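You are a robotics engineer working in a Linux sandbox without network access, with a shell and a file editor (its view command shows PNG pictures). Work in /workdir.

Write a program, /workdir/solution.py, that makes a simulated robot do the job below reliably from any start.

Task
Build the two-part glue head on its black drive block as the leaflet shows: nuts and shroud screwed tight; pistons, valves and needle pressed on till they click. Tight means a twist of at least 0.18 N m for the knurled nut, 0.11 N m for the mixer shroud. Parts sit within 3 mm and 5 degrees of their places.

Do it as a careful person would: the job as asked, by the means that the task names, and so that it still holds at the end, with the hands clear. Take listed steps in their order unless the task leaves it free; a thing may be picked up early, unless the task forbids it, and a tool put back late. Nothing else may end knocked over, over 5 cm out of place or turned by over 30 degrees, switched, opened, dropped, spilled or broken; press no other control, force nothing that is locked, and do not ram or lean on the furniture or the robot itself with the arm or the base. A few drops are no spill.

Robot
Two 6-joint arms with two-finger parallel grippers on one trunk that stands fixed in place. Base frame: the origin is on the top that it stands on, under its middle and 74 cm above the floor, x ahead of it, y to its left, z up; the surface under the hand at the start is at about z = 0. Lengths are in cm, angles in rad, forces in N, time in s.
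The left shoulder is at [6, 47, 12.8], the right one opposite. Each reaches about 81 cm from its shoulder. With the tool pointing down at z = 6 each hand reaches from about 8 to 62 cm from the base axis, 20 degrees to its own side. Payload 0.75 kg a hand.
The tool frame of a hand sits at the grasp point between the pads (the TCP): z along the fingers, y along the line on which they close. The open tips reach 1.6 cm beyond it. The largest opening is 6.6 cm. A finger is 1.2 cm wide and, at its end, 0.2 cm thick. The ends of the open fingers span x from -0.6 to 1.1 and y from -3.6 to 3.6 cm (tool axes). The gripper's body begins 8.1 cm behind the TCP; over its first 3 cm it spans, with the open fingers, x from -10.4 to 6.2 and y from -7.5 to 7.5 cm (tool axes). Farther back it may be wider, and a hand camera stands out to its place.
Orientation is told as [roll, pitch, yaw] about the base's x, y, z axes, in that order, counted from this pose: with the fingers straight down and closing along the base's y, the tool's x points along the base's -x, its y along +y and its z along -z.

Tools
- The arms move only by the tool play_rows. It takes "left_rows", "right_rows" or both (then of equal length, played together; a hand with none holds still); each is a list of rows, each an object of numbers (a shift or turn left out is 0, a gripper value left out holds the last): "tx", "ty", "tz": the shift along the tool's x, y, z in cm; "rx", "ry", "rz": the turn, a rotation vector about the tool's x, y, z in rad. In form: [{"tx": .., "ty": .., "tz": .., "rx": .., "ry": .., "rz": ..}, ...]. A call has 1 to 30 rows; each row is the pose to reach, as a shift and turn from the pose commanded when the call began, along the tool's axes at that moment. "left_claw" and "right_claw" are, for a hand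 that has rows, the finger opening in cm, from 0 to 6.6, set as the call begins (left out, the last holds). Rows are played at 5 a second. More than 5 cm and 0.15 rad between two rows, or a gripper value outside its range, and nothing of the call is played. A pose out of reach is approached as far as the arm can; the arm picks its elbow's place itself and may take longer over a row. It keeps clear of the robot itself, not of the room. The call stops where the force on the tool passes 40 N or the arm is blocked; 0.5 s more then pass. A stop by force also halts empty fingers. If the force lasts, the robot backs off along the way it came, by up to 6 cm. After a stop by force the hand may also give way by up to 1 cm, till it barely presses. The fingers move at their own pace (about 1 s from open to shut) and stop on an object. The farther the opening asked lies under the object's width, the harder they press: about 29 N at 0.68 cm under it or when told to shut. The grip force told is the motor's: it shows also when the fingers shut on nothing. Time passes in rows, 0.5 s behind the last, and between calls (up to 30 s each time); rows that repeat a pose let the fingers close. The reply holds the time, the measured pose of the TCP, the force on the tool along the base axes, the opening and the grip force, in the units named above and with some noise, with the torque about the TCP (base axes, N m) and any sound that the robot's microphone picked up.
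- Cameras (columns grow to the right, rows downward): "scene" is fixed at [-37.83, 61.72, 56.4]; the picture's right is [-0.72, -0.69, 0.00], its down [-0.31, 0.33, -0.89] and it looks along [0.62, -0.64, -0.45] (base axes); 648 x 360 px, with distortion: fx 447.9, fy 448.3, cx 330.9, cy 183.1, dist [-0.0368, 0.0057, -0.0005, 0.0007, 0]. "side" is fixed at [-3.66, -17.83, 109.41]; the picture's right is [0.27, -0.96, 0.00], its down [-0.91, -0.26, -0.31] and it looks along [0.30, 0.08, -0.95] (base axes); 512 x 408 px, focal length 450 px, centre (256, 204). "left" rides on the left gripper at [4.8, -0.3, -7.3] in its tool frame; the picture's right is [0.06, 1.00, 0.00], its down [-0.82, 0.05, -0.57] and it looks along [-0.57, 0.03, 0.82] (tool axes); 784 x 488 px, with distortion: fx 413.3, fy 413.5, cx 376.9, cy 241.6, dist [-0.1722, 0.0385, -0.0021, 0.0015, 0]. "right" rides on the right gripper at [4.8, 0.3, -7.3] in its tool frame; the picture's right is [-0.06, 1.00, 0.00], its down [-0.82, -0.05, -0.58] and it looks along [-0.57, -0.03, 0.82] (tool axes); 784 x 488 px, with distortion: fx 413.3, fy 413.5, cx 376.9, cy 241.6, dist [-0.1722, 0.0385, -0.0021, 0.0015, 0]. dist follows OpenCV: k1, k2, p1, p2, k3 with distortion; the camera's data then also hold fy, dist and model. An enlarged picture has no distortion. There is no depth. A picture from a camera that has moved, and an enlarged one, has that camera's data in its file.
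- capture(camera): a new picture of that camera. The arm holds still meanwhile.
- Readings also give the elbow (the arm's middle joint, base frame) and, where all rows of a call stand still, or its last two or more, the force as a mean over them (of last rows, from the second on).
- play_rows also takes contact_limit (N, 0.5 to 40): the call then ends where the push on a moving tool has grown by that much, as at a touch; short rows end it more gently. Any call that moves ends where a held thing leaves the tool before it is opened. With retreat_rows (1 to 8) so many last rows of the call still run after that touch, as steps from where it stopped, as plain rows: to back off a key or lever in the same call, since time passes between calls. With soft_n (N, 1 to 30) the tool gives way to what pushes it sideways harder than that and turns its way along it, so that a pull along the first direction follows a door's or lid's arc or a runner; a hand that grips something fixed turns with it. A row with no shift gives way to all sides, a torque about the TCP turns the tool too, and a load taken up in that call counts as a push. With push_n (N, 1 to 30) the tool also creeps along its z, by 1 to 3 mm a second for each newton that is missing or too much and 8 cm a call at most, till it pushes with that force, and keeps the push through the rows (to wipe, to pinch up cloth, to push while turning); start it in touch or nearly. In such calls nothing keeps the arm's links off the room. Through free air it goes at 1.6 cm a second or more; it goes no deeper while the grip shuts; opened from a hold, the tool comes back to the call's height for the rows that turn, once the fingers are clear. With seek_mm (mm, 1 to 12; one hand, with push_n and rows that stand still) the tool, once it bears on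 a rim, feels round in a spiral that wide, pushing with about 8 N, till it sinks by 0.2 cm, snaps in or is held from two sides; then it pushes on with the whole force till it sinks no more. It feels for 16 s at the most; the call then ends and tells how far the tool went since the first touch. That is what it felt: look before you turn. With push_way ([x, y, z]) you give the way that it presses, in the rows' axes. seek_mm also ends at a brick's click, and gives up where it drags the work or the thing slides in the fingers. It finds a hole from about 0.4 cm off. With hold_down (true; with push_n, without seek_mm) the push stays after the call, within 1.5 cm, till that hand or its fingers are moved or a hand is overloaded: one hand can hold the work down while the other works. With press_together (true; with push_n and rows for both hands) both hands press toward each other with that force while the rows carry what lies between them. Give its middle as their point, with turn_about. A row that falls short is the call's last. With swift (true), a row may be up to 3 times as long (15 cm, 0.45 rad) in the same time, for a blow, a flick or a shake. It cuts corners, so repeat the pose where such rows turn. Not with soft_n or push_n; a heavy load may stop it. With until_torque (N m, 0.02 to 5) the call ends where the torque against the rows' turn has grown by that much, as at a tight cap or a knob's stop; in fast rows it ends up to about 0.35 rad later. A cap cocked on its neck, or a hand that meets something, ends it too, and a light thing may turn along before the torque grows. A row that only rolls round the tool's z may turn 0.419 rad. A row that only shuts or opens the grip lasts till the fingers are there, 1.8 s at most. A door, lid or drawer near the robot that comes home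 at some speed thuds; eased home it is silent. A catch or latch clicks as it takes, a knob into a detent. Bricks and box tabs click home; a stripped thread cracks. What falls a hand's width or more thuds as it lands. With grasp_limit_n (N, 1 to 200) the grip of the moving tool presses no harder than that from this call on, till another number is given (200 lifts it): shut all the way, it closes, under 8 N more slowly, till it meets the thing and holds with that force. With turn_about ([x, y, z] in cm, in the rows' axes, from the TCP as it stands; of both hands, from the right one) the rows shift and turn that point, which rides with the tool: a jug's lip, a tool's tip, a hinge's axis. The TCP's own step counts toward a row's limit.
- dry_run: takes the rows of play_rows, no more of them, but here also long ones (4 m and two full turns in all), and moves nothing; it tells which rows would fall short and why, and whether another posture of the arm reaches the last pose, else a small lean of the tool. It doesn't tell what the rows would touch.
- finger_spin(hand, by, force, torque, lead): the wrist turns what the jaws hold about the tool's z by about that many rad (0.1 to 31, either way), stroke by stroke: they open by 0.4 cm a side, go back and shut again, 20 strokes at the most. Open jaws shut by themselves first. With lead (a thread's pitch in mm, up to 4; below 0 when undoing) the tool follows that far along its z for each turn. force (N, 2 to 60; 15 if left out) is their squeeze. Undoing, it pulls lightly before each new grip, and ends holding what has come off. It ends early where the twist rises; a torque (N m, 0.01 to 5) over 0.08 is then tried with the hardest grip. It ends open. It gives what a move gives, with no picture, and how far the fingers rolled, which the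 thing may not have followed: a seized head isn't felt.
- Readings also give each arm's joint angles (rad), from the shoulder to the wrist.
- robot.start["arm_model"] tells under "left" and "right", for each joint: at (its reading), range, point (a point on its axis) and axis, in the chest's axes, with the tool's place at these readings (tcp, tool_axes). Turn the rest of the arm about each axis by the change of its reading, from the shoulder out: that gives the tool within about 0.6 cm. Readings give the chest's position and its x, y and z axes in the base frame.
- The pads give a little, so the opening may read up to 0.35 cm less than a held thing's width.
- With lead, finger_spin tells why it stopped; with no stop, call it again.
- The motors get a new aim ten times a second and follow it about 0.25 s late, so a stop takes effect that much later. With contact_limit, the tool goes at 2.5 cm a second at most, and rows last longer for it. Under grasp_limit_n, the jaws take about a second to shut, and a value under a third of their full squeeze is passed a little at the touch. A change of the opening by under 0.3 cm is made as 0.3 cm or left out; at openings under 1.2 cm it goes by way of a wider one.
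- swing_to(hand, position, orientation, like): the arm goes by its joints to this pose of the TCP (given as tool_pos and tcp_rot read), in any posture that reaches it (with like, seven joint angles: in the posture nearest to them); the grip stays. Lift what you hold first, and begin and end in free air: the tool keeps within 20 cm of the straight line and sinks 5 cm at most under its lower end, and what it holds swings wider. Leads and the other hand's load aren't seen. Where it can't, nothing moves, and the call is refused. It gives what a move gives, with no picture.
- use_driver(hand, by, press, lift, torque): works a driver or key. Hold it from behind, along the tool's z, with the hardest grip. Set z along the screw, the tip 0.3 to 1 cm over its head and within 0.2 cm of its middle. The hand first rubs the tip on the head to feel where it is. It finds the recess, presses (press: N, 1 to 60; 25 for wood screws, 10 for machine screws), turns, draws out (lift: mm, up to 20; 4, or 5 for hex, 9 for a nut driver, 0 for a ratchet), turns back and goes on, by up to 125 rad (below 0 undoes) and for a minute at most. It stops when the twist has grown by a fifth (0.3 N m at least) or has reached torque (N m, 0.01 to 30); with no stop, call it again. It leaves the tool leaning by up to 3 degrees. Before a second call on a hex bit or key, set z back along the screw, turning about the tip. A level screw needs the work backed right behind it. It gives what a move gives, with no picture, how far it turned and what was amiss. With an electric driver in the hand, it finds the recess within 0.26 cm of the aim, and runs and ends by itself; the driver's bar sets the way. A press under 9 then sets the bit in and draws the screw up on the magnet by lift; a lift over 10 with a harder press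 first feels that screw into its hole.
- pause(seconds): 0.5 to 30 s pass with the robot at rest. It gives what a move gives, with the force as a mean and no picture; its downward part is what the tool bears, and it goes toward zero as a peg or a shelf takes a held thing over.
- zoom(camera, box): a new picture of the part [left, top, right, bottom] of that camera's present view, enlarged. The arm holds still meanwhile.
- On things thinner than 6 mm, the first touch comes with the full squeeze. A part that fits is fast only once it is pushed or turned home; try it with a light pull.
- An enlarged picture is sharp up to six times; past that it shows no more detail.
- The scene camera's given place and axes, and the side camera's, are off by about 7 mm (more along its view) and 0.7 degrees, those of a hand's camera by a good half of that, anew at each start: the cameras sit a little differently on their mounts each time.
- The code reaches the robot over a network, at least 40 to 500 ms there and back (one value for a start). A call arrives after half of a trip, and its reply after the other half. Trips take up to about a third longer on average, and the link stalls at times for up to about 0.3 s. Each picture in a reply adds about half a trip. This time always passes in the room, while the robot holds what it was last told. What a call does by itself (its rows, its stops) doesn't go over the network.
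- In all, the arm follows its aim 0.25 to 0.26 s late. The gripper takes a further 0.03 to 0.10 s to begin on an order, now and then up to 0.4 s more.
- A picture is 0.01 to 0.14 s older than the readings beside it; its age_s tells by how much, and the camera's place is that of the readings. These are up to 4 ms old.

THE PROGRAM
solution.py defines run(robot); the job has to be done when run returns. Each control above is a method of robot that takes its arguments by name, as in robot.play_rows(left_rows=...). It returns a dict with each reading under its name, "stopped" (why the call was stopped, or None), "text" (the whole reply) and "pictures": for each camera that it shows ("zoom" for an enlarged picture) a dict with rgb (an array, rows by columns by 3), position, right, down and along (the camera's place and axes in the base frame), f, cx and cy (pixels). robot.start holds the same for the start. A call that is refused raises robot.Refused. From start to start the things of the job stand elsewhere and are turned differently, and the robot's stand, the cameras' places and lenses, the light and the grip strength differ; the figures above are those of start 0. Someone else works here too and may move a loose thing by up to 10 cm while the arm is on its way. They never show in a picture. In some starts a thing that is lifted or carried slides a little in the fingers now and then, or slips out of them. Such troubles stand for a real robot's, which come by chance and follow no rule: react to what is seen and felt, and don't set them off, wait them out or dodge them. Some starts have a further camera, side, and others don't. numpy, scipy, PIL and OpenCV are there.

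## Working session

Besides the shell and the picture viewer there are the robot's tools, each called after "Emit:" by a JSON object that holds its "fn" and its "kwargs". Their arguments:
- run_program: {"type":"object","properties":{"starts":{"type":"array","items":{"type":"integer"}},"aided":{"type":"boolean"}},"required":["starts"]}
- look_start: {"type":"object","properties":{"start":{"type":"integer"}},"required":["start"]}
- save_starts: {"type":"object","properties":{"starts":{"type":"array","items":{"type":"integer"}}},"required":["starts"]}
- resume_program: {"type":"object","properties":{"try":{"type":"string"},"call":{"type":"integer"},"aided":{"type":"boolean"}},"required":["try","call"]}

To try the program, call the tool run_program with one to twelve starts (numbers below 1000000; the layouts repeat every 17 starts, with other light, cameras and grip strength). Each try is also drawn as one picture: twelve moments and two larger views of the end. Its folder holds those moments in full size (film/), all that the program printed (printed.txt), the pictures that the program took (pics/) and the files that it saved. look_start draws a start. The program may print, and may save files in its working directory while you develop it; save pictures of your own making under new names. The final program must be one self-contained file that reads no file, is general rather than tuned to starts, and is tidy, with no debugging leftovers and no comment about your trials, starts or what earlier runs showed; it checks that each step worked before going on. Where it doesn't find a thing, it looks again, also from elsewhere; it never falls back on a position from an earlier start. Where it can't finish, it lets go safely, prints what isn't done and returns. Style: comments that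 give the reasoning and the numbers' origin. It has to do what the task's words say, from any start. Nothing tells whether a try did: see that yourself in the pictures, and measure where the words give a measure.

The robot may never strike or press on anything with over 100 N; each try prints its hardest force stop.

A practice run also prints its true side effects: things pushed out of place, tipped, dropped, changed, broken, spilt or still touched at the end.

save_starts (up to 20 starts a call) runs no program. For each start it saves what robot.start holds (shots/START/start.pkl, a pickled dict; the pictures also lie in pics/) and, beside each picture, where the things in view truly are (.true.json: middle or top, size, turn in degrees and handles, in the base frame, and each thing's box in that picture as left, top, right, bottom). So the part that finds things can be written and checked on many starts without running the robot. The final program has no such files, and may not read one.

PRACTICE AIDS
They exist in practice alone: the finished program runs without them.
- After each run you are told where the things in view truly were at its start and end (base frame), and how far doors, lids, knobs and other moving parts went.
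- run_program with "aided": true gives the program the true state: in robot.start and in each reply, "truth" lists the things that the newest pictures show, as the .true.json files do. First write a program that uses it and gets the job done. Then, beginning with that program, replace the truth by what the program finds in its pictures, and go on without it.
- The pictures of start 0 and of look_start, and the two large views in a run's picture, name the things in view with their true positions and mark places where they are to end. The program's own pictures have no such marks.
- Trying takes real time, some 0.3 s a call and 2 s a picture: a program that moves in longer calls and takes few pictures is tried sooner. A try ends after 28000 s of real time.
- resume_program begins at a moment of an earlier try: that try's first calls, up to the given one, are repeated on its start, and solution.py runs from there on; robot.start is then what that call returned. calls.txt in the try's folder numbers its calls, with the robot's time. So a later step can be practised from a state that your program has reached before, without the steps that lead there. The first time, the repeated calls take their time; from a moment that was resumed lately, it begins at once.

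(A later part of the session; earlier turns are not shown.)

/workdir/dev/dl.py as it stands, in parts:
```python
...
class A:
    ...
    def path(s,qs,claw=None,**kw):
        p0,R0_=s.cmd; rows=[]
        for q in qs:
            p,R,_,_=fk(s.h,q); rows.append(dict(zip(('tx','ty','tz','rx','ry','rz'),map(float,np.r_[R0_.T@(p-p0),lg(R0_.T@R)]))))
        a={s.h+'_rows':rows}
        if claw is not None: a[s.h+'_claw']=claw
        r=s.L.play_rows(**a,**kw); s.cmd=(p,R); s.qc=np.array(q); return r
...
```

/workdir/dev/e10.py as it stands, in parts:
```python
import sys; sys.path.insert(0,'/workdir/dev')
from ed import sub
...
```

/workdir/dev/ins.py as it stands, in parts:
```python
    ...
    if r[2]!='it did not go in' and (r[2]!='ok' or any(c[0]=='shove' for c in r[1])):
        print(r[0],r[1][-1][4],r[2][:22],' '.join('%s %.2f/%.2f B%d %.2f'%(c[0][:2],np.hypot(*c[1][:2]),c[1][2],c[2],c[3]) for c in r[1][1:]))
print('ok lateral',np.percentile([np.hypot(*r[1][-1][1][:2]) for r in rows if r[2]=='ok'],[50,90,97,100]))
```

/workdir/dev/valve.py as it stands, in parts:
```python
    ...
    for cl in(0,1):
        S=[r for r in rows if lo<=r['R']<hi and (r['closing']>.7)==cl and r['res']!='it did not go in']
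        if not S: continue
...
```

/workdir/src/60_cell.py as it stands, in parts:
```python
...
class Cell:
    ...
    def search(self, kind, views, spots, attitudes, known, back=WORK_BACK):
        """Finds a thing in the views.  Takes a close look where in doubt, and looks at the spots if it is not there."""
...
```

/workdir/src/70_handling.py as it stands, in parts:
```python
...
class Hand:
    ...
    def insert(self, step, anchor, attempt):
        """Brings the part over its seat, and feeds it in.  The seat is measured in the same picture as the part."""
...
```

```bash
cd /workdir; cat > /tmp/s.py <<'E'
import sys; sys.argv=['x','03[1-9]_* 04*']; sys.path.insert(0,'/workdir/dev')
from valve import *
def show(r): print(r['run'][:12],r['n'],'R%.0f'%r['R'],r['res'][:10],' '.join('%s %.2f/%.2f B%d'%(s[0][:2] if s[0][0]!='p' else s[0][6:],s[1],s[3],s[4]) for s in r['st'][1:]).replace('0.','.'))
for r in rows:
    if r['res'] not in('click','it did not go in'): show(r)
print()
for r in rows:
    if r['res']=='click' and max([abs(s[1]) for s in r['st'] if s[0][:2] in('sh','pr') and s[3]>.3]+[0])>.17: show(r)
from collections import Counter
print(Counter(r['st'][-1][0] for r in rows if r['res']=='click'))
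print(np.percentile([r['st'][-1][1] for r in rows if r['res']=='click'],[5,25,50,75,95]))
E
python3 /tmp/s.py | cut -c1-170
```

```text
031_start22 425 R55 push en .11/1.33 B-7 do .02/.70 B6 9 -.09/.33 B10 12 -.12/.30 B14 15 -.16/-.12 B17
031_start25 427 R51 ? en .00/1.13 B2 do -.12/.94 B-6 sh -.12/.50 B7 9 -.11/.45 B10 12 -.13/.35 B15
031_start30 491 R51 it did not en .07/1.01 B2 do .05/.94 B-6 sh -.13/.63 B8 9 -.15/.59 B11 12 -.12/.48 B16
032_start45 456 R44 push en .07/1.23 B3 do .08/1.22 B9 sh -.15/.84 B3 9 -.18/.57 B6 12 -.17/.45 B15
035_start63 397 R49 push en .05/1.05 B0 do .07/.76 B4 9 -.08/.53 B6 12 -.08/.47 B11 15 -.09/.39 B15
035_start70 378 R44 push en .06/.98 B-2 do .07/.66 B-2 9 .01/.53 B6 12 -.05/.45 B10 15 -.09/.36 B13 18 -.12/.21 B17
036_start60 399 R48 push en .05/1.26 B2 do .15/.87 B0 9 .07/.61 B8 12 .05/.54 B13 15 .03/.43 B15
036_start73 427 R55 push en -.09/1.16 B-6 do .03/.71 B4 9 -.11/.19 B9 12 -.12/.10 B17
039_start9 678 R44 it did not en .06/1.14 B2 do .08/.88 B4 9 -.08/.71 B8 12 -.11/.69 B12 15 -.14/.65 B17
040_start4 687 R46 push en .18/1.32 B-1 do -.00/.85 B-5 9 -.18/.51 B10 12 -.21/.44 B18
041_start102 364 R50 it did not en .04/1.21 B6 do .09/1.20 B7 sh .09/.87 B19
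041_start102 376 R50 push en .00/1.03 B1 do .02/1.02 B-5 sh -.06/.53 B6 9 .02/.41 B11 12 .04/.38 B15
041_start93 360 R51 it is not  en .03/.89 B0 do .02/.90 B-9 sh -.24/.58 B7 9 -.24/.57 B9 12 -.23/.49 B14 15 -.24/.22 B19
041_start93 578 R51 push en .10/.91 B0 do .09/.78 B-8 9 -.19/.53 B9 12 -.18/.48 B15
041_start98 373 R51 push en .10/.90 B-1 do .11/.94 B-9 sh -.15/.72 B5 9 -.17/.64 B9 12 -.15/.56 B14 15 -.13/.49 B16
041_start98 503 R50 it is not  en -.08/1.20 B-7 do .02/.61 B0 9 -.33/-.69 B-1

031_start25 466 R56 click en .04/1.65 B-7 do -.01/1.04 B0 sh -.17/.32 B12 9 -.15/-.11 B18
033_start46 385 R45 click en .33/1.23 B5 do .22/1.21 B-3 sh -.23/.57 B5 9 -.22/.43 B12 12 -.20/.01 B13
Counter({'press 15': 84, 'press 12': 66, 'press 18': 13, 'press 9': 3, 'shove': 2})
[-0.13 -0.07 -0.04 -0.01  0.01]
```

```bash
cd /workdir; cat > /tmp/s.py <<'E'
import sys; sys.argv=['x','03[1-9]_* 04*',sys.argv[1]]; sys.path.insert(0,'/workdir/dev')
from valve import *
D=[]
for r in rows:
    if r['res']=='it did not go in' or abs(r['lean'])>25: continue
    for a,b in zip(r['st'],r['st'][1:]):
        if b[0][:2] in('sh','pr'): D.append([a[4],r['R'],b[1]-a[1],b[3]-a[3],a[1],b[1],a[3]]); break
D=np.array(D); print(sys.argv[2])
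for lo,hi in((-20,-6),(-6,-3),(-3,0),(0,3),(3,7),(7,30)):
    S=D[(D[:,0]>=lo)&(D[:,0]<hi)]
    if len(S): print(lo,hi,len(S),'R %.0f drad %.2f±%.2f dz %.2f rad0 %.2f rad1 %.2f±%.2f z0 %.2f'%(S[:,1].mean(),S[:,2].mean(),S[:,2].std(),S[:,3].mean(),S[:,4].mean(),S[:,5].mean(),S[:,5].std(),S[:,6].mean()))
A=np.c_[np.ones(len(D)),np.minimum(D[:,0],0),D[:,4],D[:,6]-.85,(D[:,1]-46)/10]; c=np.linalg.lstsq(A,D[:,5],rcond=None)[0]; print(c.round(3).tolist(),(D[:,5]-A@c).std(),D[:,5].std())
E
python3 /tmp/s.py valve; python3 /tmp/s.py piston; cat runs/03[1-9]_*/log.txt runs/04*/log.txt | grep " seated " | python3 -c "
import sys,re,numpy as np
R=[]
for l in sys.stdin:
    m=re.search(r'q ([\d.]+) a (\d+) \[(.*?)\] \[(.*?)\] err \[(.*?)\] tilt (\w+)/(\d+) c ([\d.]+)',l)
    if m: R.append([float(m[1]),float(m[8]),np.linalg.norm(np.array(m[5].split(),float)),int(m[7]),float(m[3].split()[2])])
R=np.array(R); good=(R[:,2]<.5)&((R[:,3]<15)|(R[:,3]>165)); print(good.sum(),(~good).sum())
G=R[good]; B=R[~good]; print('good lowest colour',G[np.argsort(G[:,1])[:8]][:,[0,1,4]].tolist()); print('good lowest q',G[np.argsort(G[:,0])[:5]][:,[0,1,4]].tolist()); print('bad passing',B[(B[:,0]>.5)|(B[:,0]+B[:,1]>1.08)].round(2).tolist())"
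```

```text
valve
-20 -6 21 R 50 drad -0.07±0.09 dz -0.24 rad0 0.02 rad1 -0.05±0.07 z0 0.93
-6 -3 26 R 49 drad -0.05±0.05 dz -0.36 rad0 0.01 rad1 -0.04±0.05 z0 0.93
-3 0 19 R 47 drad -0.05±0.10 dz -0.33 rad0 0.02 rad1 -0.02±0.06 z0 0.89
0 3 28 R 44 drad -0.04±0.07 dz -0.31 rad0 0.02 rad1 -0.02±0.07 z0 0.83
3 7 76 R 46 drad -0.03±0.04 dz -0.31 rad0 0.01 rad1 -0.01±0.04 z0 0.81
7 30 14 R 44 drad -0.09±0.06 dz -0.43 rad0 0.06 rad1 -0.03±0.07 z0 1.08
[-0.025, 0.003, 0.396, -0.101, -0.007] 0.053280371064921096 0.058891521540858915
piston
-20 -6 92 R 50 drad -0.03±0.05 dz -0.27 rad0 0.01 rad1 -0.01±0.05 z0 0.36
-6 -3 18 R 48 drad -0.10±0.07 dz -0.57 rad0 0.04 rad1 -0.05±0.05 z0 0.67
-3 0 14 R 50 drad -0.03±0.06 dz -0.30 rad0 0.04 rad1 0.01±0.05 z0 0.45
0 3 37 R 50 drad -0.03±0.08 dz -0.34 rad0 0.05 rad1 0.02±0.07 z0 0.50
3 7 10 R 48 drad -0.13±0.10 dz -0.39 rad0 0.14 rad1 0.01±0.08 z0 0.73
7 30 1 R 52 drad -0.01±0.00 dz -0.54 rad0 -0.13 rad1 -0.13±0.00 z0 0.79
[-0.079, 0.003, 0.617, -0.168, -0.006] 0.04537833884328702 0.06021830998589862
657 25
good lowest colour [[0.64, 0.42, -0.11], [0.66, 0.42, -0.06], [0.67, 0.42, -0.06], [0.67, 0.42, -0.08], [0.63, 0.42, -0.06], [0.61, 0.42, -0.07], [0.66, 0.42, -0.12], [0.65, 0.42, -0.08]]
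good lowest q [[0.24, 0.97, -0.07], [0.25, 0.97, -0.37], [0.27, 0.97, 0.11], [0.31, 0.97, -0.14], [0.31, 0.97, 0.03]]
bad passing [[0.53, 0.11, 1.96, 56.0, -1.61], [0.55, 0.05, 1.88, 56.0, -1.52], [0.54, 0.06, 1.96, 56.0, -1.61], [0.56, 0.28, 1.46, 56.0, -1.12]]
```

```bash
cd /workdir && wc -l src/*.py && ls dev exp && ls runs | tail -30
```

```text
    19 src/00_head.py
   130 src/10_geometry.py
   261 src/20_arm.py
   223 src/30_things.py
   124 src/35_room.py
   174 src/40_grasps.py
   124 src/50_view.py
    62 src/55_fit.py
   197 src/56_find.py
    39 src/58_calibrate.py
   214 src/60_cell.py
   207 src/70_handling.py
   139 src/75_screwing.py
   209 src/80_job.py
  2122 total
dev:
__pycache__
aim.py
ba.pkl
ba.py
blockfit.py
blocks.pkl
blocks.py
body.py
body10.py
body2.py
body3.py
body4.py
body5.py
body6.py
body7.py
body8.py
body9.py
build.py
cal
cal2.py
cal4.py
calls.py
caltest.py
col.pkl
colstat.py
cr.py
crops.py
crs.py
dl.py
e1.py
e10.py
e2.py
e3.py
e4.py
e5.py
e6.py
e7.py
e8.py
e9.py
ed.py
ev.py
exa.py
falltest.py
final_v1.py
findtest.py
fr.py
fr2.py
fr3.py
fr4.py
fric.py
fric2.py
ft.py
grip1.py
hue.pkl
hue.py
hue2.py
hue3.py
inb.pkl
inb.py
inb2.py
inb3.py
inh.py
ins.py
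kin1.pkl
kin1.py
layouts.py
lead.pkl
lead.py
lead2.py
lead3.py
lead4.py
lead5.py
lg.sh
lt.py
lt2.py
mock.py
mont.py
plandiag.py
plantest.py
plot.py
poses005.pkl
prof.py
rc.py
ref.py
rough.py
showlog.py
st.py
sv.py
t1.py
t6.py
t60.py
t67.py
t68.py
tw.py
valve.py
vis0.py

exp:
body.py
body2.py
common.py
dev.py
drop.py
e1.py
e2.py
e3.py
e4.py
e5.py
e6.py
e7.py
twist.py
v1.py
039_start2
039_start3
039_start4
039_start5
039_start6
039_start9
040_start1
040_start12
040_start13
040_start15
040_start16
040_start23
040_start31
040_start4
040_start5
040_start7
040_start8
040_start9
041_start100
041_start101
041_start102
041_start103
041_start92
041_start93
041_start94
041_start95
041_start96
041_start97
041_start98
041_start99
```

```bash
cd /workdir && cat src/20_arm.py
```

```text
# ---------------------------------------------------------------- one arm

OPEN, TCP = 6.6, np.zeros(3)
TOUCH = 3.   # N: in free air the hand never seems to bear down this hard
ROW_KEYS = ('tx', 'ty', 'tz', 'rx', 'ry', 'rz')
# N m per rad by which each joint gives way, as the force readings show it.
STIFFNESS = np.array([43., 265, 227, 78, 37, 10.4])


def gap(a, b):
    """Shift and turn, in base axes, from the pose b to the pose a."""
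    return np.r_[a[:3, 3] - b[:3, 3], turn_of(a @ inverse(b))]


def plus(T, way):
    """The pose T after such a shift and turn."""
    return pose(T[:3, 3] + way[..., :3], turn(way[..., 3:]) @ T[:3, :3])


class Arm:
    """Moves one arm to true tool poses, in spite of its sag, friction and joint offsets."""

    def __init__(self, robot, side):
        self.robot, self.side = robot, side
        self.chain = self.true = Chain(side)   # as the robot takes the arm to be, and as it is
        # The camera in the tool's frame: as its pictures tell it, and as it truly sits.
        self.told_mount = self.mount = pose([4.79, .28 * self.chain.mirror, -7.31], about(2, .06 * self.chain.mirror)
                                            @ about(1, -.613) @ about(2, np.pi / 2))
        self.claw = OPEN
        self.clicked = False         # whether a part has been heard to snap home, and not to pop off again
        self.read(robot.start)
        self.rebase()

    def rebase(self):
        """Guesses the commanded pose, which rows start from but no reading tells: at first, and after a stop."""
        self.slack = np.zeros(6)     # where each joint stands in its friction band, -1 to 1
        self.bias = np.zeros(6)      # lead of the commanded pose that the model doesn't explain
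        self.aim = self.aim_for(self.q)
        self.checks = 0              # how many long moves have bettered the guess

    def read(self, reply):
        def value(name):
            return np.array(reply[f'{self.side}_{name}'], float)
        q = np.delete(value('joint angles'), 2)   # the third reading is no joint of this arm
        told = pose(value('tool_pos'), Rotation.from_euler('xyz', value('tcp_rot')).as_matrix() @ TOOL_DOWN)
        # The angles come in steps of 1.5 mrad, the position to 0.1 mm: use both.
        weight = np.repeat([100., 1000.], 3)
        self.q = q + np.linalg.lstsq(np.r_[self.chain.jacobian(q) * weight[:, None], np.eye(6) * 1600],
                                     np.r_[gap(told, self.chain.tool(q)) * weight, np.zeros(6)], rcond=None)[0]
        self.opening, self.force, self.torque = float(value('opening')), value('contact_force'), value('torque')
        self.reply = reply
        heard = str(reply.get('heard'))
        self.clicked = (self.clicked or 'snap' in heard or 'click' in heard) and 'pop' not in heard

    def tool(self, q=None):
        """The true tool pose, now or at the motor angles q."""
        return self.true.tool(self.q if q is None else q)

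    def solve(self, T):
        return self.true.solve(T)

    def reach_for(self, tools):
        """Postures for these tool poses.  Where the arm would have to stretch, the hand leans about its TCP."""
        tools = np.array(tools)
        for _ in range(20):
            postures = self.solve(tools)
            short = ~(postures[:, 2] > JOINT_LOW[2] - .05)
            if not short.any():
                break
            outward = np.cross(tools[short, :3, 2], tools[short, :3, 3] - self.true.shoulder[:3, 3])
            tools[short, :3, :3] = turn(.02 * unit(outward)) @ tools[short, :3, :3]
        return postures

    def drag(self, q):
        """Each joint's sag, and half the width of its friction band.

        Measured by moving to and fro in free air: the sag goes with the moment of the arm's weight,
        and so does the shoulder's friction.
        """
        elbow, wrist, T = self.chain.links(q + np.r_[np.zeros((1, 6)), 1e-4 * np.eye(6)])
        height = elbow[:, 2] + .3 * wrist[:, 2] + 1.2 * T[:, 2, 3]
        moment = (height[1:] - height[0]) / 1e-2
        return .021 * moment, np.array([2, 3.3 + 11 * abs(moment[1]), 6.5, 3.4, 3.6, 3]) / 1000

    def aim_for(self, q, slack=0.):
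        """The pose to command so that the motors come to the angles q."""
        sag, friction = self.drag(q)
        return plus(self.chain.tool(q + sag + slack * friction), self.bias)

    def send(self, **arguments):
        try:
            self.read(self.robot.play_rows(**arguments))
        except self.robot.Refused as why:
            raise Trouble(f'the robot refused a move ({why})') from why

    def play(self, aims, claw=None, **options):
        """Plays commanded poses as rows, 30 to a call.  Tells whether all of them were played."""
        rows, last = [], self.aim
        for aim in aims:   # rows may be 5 cm and 0.15 rad long
            step = gap(aim, last)
            count = int(max(np.linalg.norm(step[:3]) / 4.8, np.linalg.norm(step[3:]) / .145)) + 1
            rows += [plus(last, step * k / count) for k in range(1, count + 1)]
            last = aim
        for part in np.array_split(np.array(rows), -(-len(rows) // 30)):
            steps = inverse(self.aim) @ part
            arguments = {f'{self.side}_rows': [dict(zip(ROW_KEYS, map(float, row)))
                                               for row in np.c_[steps[:, :3, 3], turn_of(steps)]]}
            if claw is not None:
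                self.claw = arguments[f'{self.side}_claw'] = float(np.clip(claw, 0, OPEN))
            self.send(**arguments, **options)
            self.aim, claw = part[-1], None
            if self.reply.get('stopped') or 'out of reach' in self.reply['text']:
                self.rebase()
                return False
        return True

    def follow(self, postures, pace=3.5, claw=None, free=True, **options):
        """Moves along a joint path in rows of about `pace` cm.  Tells whether it got to the end.

        The aim leads each joint by its sag and friction.  What is then left between aim and reading
        in free air is kept as a bias for moves nearby; what is left on average, the guess was off by.
        """
        far = np.linalg.norm(gap(self.tool(postures[-1]), self.tool())[:3]) > 8
        if far:
            self.bias = np.zeros(6)
        aims, slack, q = [], self.slack, self.q
        for goal in np.minimum(postures, [WAIST_STOP] + [np.inf] * 5):
            fine = np.linspace(q, goal, 9)
            T = self.chain.tool(fine)
            step = inverse(T[:-1]) @ T[1:]
            count = int(8 * max(np.linalg.norm(step[:, :3, 3], axis=1).max() / pace,
                                np.linalg.norm(turn_of(step), axis=1).max() / .125,
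                                np.abs(fine[1] - fine[0]).max() / .16)) + 1
            for row in np.linspace(q, goal, count + 1)[1:]:
                slack = np.clip(slack + (goal - q) / count / .0012, -1, 1)
                aims.append(self.aim_for(row, slack))
            q = goal
        if not self.play(aims, claw, **options):
            return False
        self.slack = slack
        if free and self.bearing() < TOUCH:
            if far:
                self.checks += 1
                self.aim = plus(self.aim, gap(self.aim_for(self.q, slack), self.aim) * max(1 / (self.checks + .5), .2))
            self.bias += gap(self.aim, self.aim_for(self.q, slack))
        return True

    def line(self, goal, step=1.):
        """Postures along the straight line from the present tool pose to the goal."""
        T = self.tool()
        way = gap(goal, T)
        share = np.linspace(0, 1, int(max(np.linalg.norm(way[:3]) / step, np.linalg.norm(way[3:]) / .1)) + 2)[1:, None]
        postures = self.reach_for(plus(T, share * way))
        if np.isnan(postures).any() or np.abs(np.diff(np.r_[[self.q], postures], axis=0)).max() > 1:
            raise Trouble('a straight move leaves the reach of the arm')
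        return postures

    def slide(self, goal, pace=1.5, claw=None, **options):
        """Moves the tool straight to the goal through free air."""
        if not self.follow(self.line(goal, pace * .95), pace, claw, **options):
            raise Trouble('the hand met something')

    def miss(self, goal, point=TCP):
        """How far a point of the tool, and its turn, are from where the goal has them."""
        return gap(goal @ pose(point), self.tool() @ pose(point))

    def nudge(self, goal, point):
        """One small correction that puts sideways accuracy first.

        Turning a big joint round means crossing its whole friction band, which spoils more than it
        mends; so those only go on the way they last went, and the others make up for them.
        """
        J = self.true.jacobian(self.q)
        J[:3] += np.cross(J[3:].T, self.tool()[:3, :3] @ point).T
        weight = np.diag([50., 50, 10, 150, 150, 150])
        one_way = np.sign(self.slack) * [0, 1, 1, 0, 1, 0]
        low, high = np.where(one_way > 0, 0, -np.inf), np.where(one_way < 0, 0, np.inf)
        high[0] = WAIST_STOP - self.q[0]
        step = lsq_linear(np.r_[weight @ J, np.eye(6) * 60], np.r_[weight @ self.miss(goal, point), np.zeros(6)],
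                          (low, high)).x
        if not self.follow([self.q + step] * 2):
            raise Trouble('the hand met something')

    def creep(self, goal, within, point=TCP):
        """Comes down to the goal in ever smaller steps that each mend the last one's error, or till it touches."""
        miss = self.miss(goal, point)
        if np.hypot(*miss[:2]) > .35:
            self.slide(shifted(goal, Z * max(-miss[2] - .4, 1.3)))
        drop = -self.miss(goal, point)[2]
        if drop > .45:   # this sets all joints going the way of the descent
            self.slide(shifted(goal, Z * min(drop - .35, .6)))
        for tried in range(9):
            miss = self.miss(goal, point)
            log('creep', self, miss)  # DEV
            within += .02 * (tried > 3)   # each step scatters by up to a millimetre of its own
            if np.hypot(*miss[:2]) < within and -miss[2] < .1 + within or self.bearing() > TOUCH:
                break
            self.nudge(shifted(goal, Z * np.clip(-miss[2] - .1, 0, .35 / 3 ** tried)), point)

    def arrive(self, goal, point=TCP):
        """Creeps to a goal, and starts over from just above it if that ends badly.  Tells whether it is there."""
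        for attempt in range(3):
            drop = -self.miss(goal, point)[2]
            if attempt or drop < -.2:
                self.slide(shifted(goal, Z * max(drop + .9, 1.3)))
            self.creep(shifted(goal, .06 * attempt * Z), .08, point)
            if self.bearing() > TOUCH:
                self.relax()
            miss = self.miss(goal, point)
            if np.hypot(*miss[:2]) < .14 + .05 * attempt and abs(miss[2]) < .22 + .05 * attempt:
                return True
        return False

    def bearing(self):
        """With how many newtons, at the least, the hand bears down on something.

        The force reading is made of the joints' torques, as if it acted at the wrist.  What the shoulder
        gives beyond its own friction (measured while going down in free air) is good to a newton.
        """
        axis = self.chain.jacobian(self.q)[3:, 1]
        lever = np.cross(axis, self.chain.links(self.q)[1] - self.chain.shoulder[:3, 3]) / 100
        friction = .26 + 61 * abs(self.drag(self.q)[0][1])
        return (lever @ self.force + axis @ self.torque + friction) / min(lever[2], -.2)

    def pushing(self, force, q, point):
        """The pose to command so that a point of the tool, held at the posture q, exerts a force."""
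        load = np.r_[force, np.cross(self.tool(q)[:3, :3] @ point, force)]
        bend = self.chain.jacobian(q).T @ load / 100 / STIFFNESS
        return self.aim_for(q + bend, np.clip(bend / .01, -1, 1))

    def ramp(self, aim, rows):
        """Commanded poses that lead evenly from the present one to another."""
        return [plus(self.aim, gap(aim, self.aim) * k / rows) for k in range(1, rows + 1)]

    def press(self, force, goal, point, rows=3):
        """Pushes a point of the tool down with about this force, and steers it over the goal meanwhile."""
        miss = self.miss(goal, point)
        if self.bearing() > TOUCH:   # under load the arm drifts aside, and a thin part would buckle
            self.bias[:2] += np.clip(.7 * miss[:2], -.15, .15)
        aim = self.pushing(-force * Z, self.solve(shifted(goal, -Z * miss[2])), point)
        self.play(self.ramp(aim, rows) + [aim])

    def relax(self):
        """Takes the strain out of the arm, so that it doesn't jump when the fingers open."""
        self.slack = np.zeros(6)
        self.play(self.ramp(self.aim_for(self.q), 2))

    def roll(self, angle, claw=None, wait=0, **options):
        """Turns the last joint alone, once the fingers have had `wait` rows to move.  Tells if it got there."""
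        angles = np.r_[np.zeros(wait), np.linspace(0, angle, 2 + int(abs(angle) / .41))[1:]]
        arguments = {f'{self.side}_rows': [{'rz': float(value)} for value in angles]}
        if claw is not None:
            self.claw = arguments[f'{self.side}_claw'] = float(claw)
        self.send(**arguments, **options)
        self.aim = self.aim @ pose(rotation=about(2, angle))
        if self.reply.get('stopped'):
            self.rebase()
        return not self.reply.get('stopped')

    def grip(self, claw, rows=1, **options):
        self.play([self.aim] * rows, claw, **options)
```

```bash
cd /workdir && cat src/70_handling.py
```

```text
# ---------------------------------------------------------------- handling a part

HOVER = 1.3   # how high a part's foot stops over its seat's mouth while it is measured
# Snaps take about 12 N, and from about 17 N on a part slides between the pads.
GRIP_BEARS = 14.5


class Lost(Trouble):
    """A part is not where it was thought to be."""


def widest(arm, room, tool, width):
    """The opening that leaves most room on both sides of the fingers at this tool pose."""
    openings = np.minimum(width + np.array([SPARE, 1.2, 2.]), OPEN)
    clear = room.clearance(arm, np.tile(arm.solve(tool), (3, 1)), openings)
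    return openings[np.argmax(np.minimum(clear, (openings - width) / 2) + 1e-3 * openings)]


def lookout(arm, room, above, part, opening):
    """A posture at or behind the pose above a part, from which the camera has the part well in its picture."""
    for back in 0, 2, 4, 7:
        tool = above @ pose(-back * Z)
        _, y, z = carry(inverse(tool @ arm.mount), part.middle)
        q = arm.solve(tool)
        if abs(y / z) < .36 and joint_room(q) > 0 and (not back or room.clearance(arm, q, opening)[0] > .5):
            return q
    return arm.solve(above)


class Hand:
    """One arm at work on one part, from taking it to letting it go."""

    def __init__(self, cell, part, plan):
        self.cell, self.part, self.plan, self.arm = cell, part, plan, plan.arm
        self.held = None   # the part's pose in the tool's frame
        self.width = 0.    # the opening with the part between the pads
        self.room = cell.room(part)

    def take(self):
        """Takes a last look at the part, grips and lifts it.  Tells False if the plan no longer fits its place."""
        cell, arm, part, plan = self.cell, self.arm, self.part, self.plan
        tool = plan.start @ plan.grasp.pose
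        opening = widest(arm, self.room, tool, plan.grasp.width)
        cell.park(cell.other(arm))
        cell.travel(arm, lookout(arm, self.room, way_up(tool, plan.lift)[-1], part, opening), opening)
        view = cell.picture(arm)
        fit = examine(part, view, cell.known(part))
        log('before', part, fit, view)  # DEV
        if fit.quality < .35:
            raise Lost('it is not where it was')
        moved, part.pose = fit.pose @ inverse(part.pose), fit.pose
        plan.start, before, tool = moved @ plan.start, tool, moved @ tool
        way = way_up(tool, plan.lift)
        if (np.linalg.norm(gap(tool, before) * np.repeat([1, 3], 3)) > .8
                or joint_room(arm.solve(np.array([tool, *way]))).min() < -.01):
            return False
        for waypoint in way[:-1]:
            arm.slide(waypoint)
        if not arm.arrive(tool):
            self.let_go(opening, plan.lift)
            raise Lost('the fingers did not get round it')
        held = inverse(arm.tool()) @ plan.start
        if plan.grasp.makeshift and is_lying(plan.start):   # the pads square it up; it is laid down that much turned
            between = heading_of(arm.tool()[:3, 1]) - heading_of(plan.start[:3, 2])
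            askew = (between + np.pi / 4) % (np.pi / 2) - np.pi / 4
            start, plan.goal = (swung(where, Z * plan.grasp.hold, askew) for where in (plan.start, plan.goal))
            held = inverse(arm.tool()) @ start
        arm.grip(0, 5, grasp_limit_n=200)
        log('gripped', part, arm, tool)  # DEV
        least = .8 if plan.grasp.makeshift else plan.grasp.width - .45
        if not least < arm.opening < plan.grasp.width + .2:
            self.let_go(opening, plan.lift)
            raise Lost('the fingers did not shut on it')
        # Shutting has drawn it to the middle between the pads.
        self.held, self.width = shifted(held, -Y * carry(held, Z * plan.grasp.hold)[1]), arm.opening
        for waypoint in way:
            arm.slide(waypoint, 2)
        return True

    def holds(self):
        return self.held is not None and self.arm.opening > min(self.width - .3, .5 * self.width)

    def bring(self, where, height):
        """Carries the part to above a place, and sees there how it now sits in the fingers.  Gives the view."""
        arm = self.arm
        for more in 0, 6:   # a tie rod may stand between the camera and the part
            above = shifted(where @ inverse(self.held), Z * (height + more))
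            self.cell.travel(arm, arm.reach_for([above])[0], holding=(self.part, self.held))
            if not self.holds():
                raise Lost('it slipped out of the fingers')
            view = self.cell.picture(arm)
            fit = self.in_fingers(view)
            if fit.quality > (.2 if self.part.kind is MIXER else .33):   # the mixer's edges are faint
                self.held = inverse(view.tool) @ fit.pose
                return view
        raise Trouble('it is not seen in the fingers')

    def in_fingers(self, view):
        """Fits the held part.  Between the pads it can shift, and swivel about the line on which they close."""
        part = Thing(self.part.kind, view.tool @ self.held)
        pinch = pose(carry(part.pose, Z * self.plan.grasp.hold), view.tool[:3, :3])
        fit = Fit(part, [view], pinch, [.15, .05, .1, .015, .02, .015], starts=32)
        for play in [.4, .05, .55, .015, .02, .015], [.35, .05, .45, .015, .22, .015]:
            wide = Fit(part, [view], pinch, play, starts=128)
            if wide.quality > fit.quality + .045:   # more than the added freedom gains by chance
                fit = wide
        log('in hand', self.part, fit, view)  # DEV
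        return fit

    def tool_for(self, where):
        """The tool pose that puts the part at a place."""
        tool = where @ inverse(self.held)
        q = self.arm.solve(tool)
        if joint_room(q) < -.03 or self.room.clearance(self.arm, q, self.arm.opening)[0] < -.35:
            raise Trouble('it has slid too far in the fingers')
        return tool

    def let_go(self, opening, rise):
        arm, self.held = self.arm, None
        arm.relax()
        arm.grip(opening, 3)
        for waypoint in way_up(arm.tool(), rise):
            arm.slide(waypoint, 2)

    def leave(self, where, rise):
        """Lets go of the part, which is to stay at this place."""
        self.part.pose = where
        self.let_go(widest(self.arm, self.room, self.arm.tool(), self.plan.grasp.width), rise)

    def set_down(self, where, rise):
        """Puts the part on the table.  If the hand can't make up for how it has slid, it rights itself there."""
        self.bring(where, 2.)
        try:
            tool = self.tool_for(where)
        except Trouble:
            tool = where @ self.plan.grasp.pose
            tool = shifted(tool, -Z * min(carry(tool @ self.held, self.part.kind.rims[:, 0])[:, 2].min(), 0))
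        self.arm.creep(tool, .1, self.held[:3, 3])
        self.leave(where, rise)

    def put_back(self):
        """Returns the part to where it was taken from, by feel, as it isn't known just how it is held."""
        arm, where, lift = self.arm, self.plan.start, self.plan.lift
        tool = where @ self.plan.grasp.pose
        *low, high = way_up(tool, lift)
        try:
            self.cell.travel(arm, arm.solve(high), holding=(self.part, self.held))
            for waypoint in low:
                arm.slide(waypoint)
        except Trouble:   # then onto whatever is below
            tool = shifted(arm.tool(), Z * (tool - arm.tool())[2, 3])
            where = tool @ self.held
        height = (arm.tool() - tool)[2, 3]
        try:
            while height > .25 and arm.bearing() < TOUCH:
                height = max(height - .5, 0)
                arm.slide(shifted(tool, Z * height))
        finally:
            self.leave(where, lift)

    def insert(self, step, anchor, attempt):
        """Brings the part over its seat, and feeds it in.  The seat is measured in the same picture as the part."""
        arm, part, seat = self.arm, self.part, self.plan.goal
        view = self.bring(seat, step.entry + HOVER)
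        others = self.cell.known(part) + [Thing(part.kind, view.tool @ self.held)]
        fit = Fit(anchor, [view], view.pose, [.1, .1, .1, .004, .004, .004], others)
        log('anchor', anchor, fit, view)  # DEV
        if fit.quality > GOOD_FIT - .1:
            seat = fit.pose @ inverse(anchor.pose) @ seat
        # After two misses the measurement is in doubt, most of all along the line of sight.
        aside = unit(view.pose[:3, 2] * [1, 1, 0]) * .16 * (0, 0, 1, -1)[attempt]
        goal, foot = self.tool_for(shifted(seat, aside)), self.held[:3, 3]
        arm.clicked = False
        arm.creep(shifted(goal, Z * (step.entry + .25)), .04, foot)
        for depth in -.03, .2:
            if arm.bearing() < TOUCH:
                arm.nudge(shifted(goal, Z * (step.entry - depth)), foot)
            log('entry', part, arm, goal, foot)  # DEV

        def height():
            return -arm.miss(goal, foot)[2]

        # A soft arm that is sent 6 mm on presses with a few newtons only, if the part stands on a rim.
        for level in np.linspace(max(step.entry - .6, step.rest), step.rest, 1 + int(step.entry / 2)):
            arm.follow(arm.line(shifted(goal, Z * level), .38), .4, free=False)
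            log('down', part, arm, goal, foot)  # DEV
            if height() > level + .3 and not arm.clicked:
                if step.clicks or arm.bearing() < 7 or height() < step.entry - .15:   # or it would tip off the rim
                    arm.press(8, goal, foot)
                log('shove', part, arm, goal, foot)  # DEV
                if height() > max(level + .3, step.entry - .25) and not arm.clicked:
                    raise Trouble('it did not go in')
        for force in step.forces:
            if step.clicks:
                over = arm.clicked or height() < -.2 or step.stays and arm.bearing() > GRIP_BEARS
            else:
                over = height() < step.rest + .12
            if over:
                break
            arm.press(force, goal, foot)
            log('press %d' % force, part, arm, goal, foot)  # DEV
        if not (arm.clicked or (step.stays and height() < step.stays if step.clicks else height() < step.rest + .3)):
            raise Trouble('it did not go home')
        try:
            self.leave(shifted(self.plan.goal, Z * (.4 if step.clicks else step.rest)), self.plan.rise)
        finally:
            part.home = step.clicks and arm.clicked
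```

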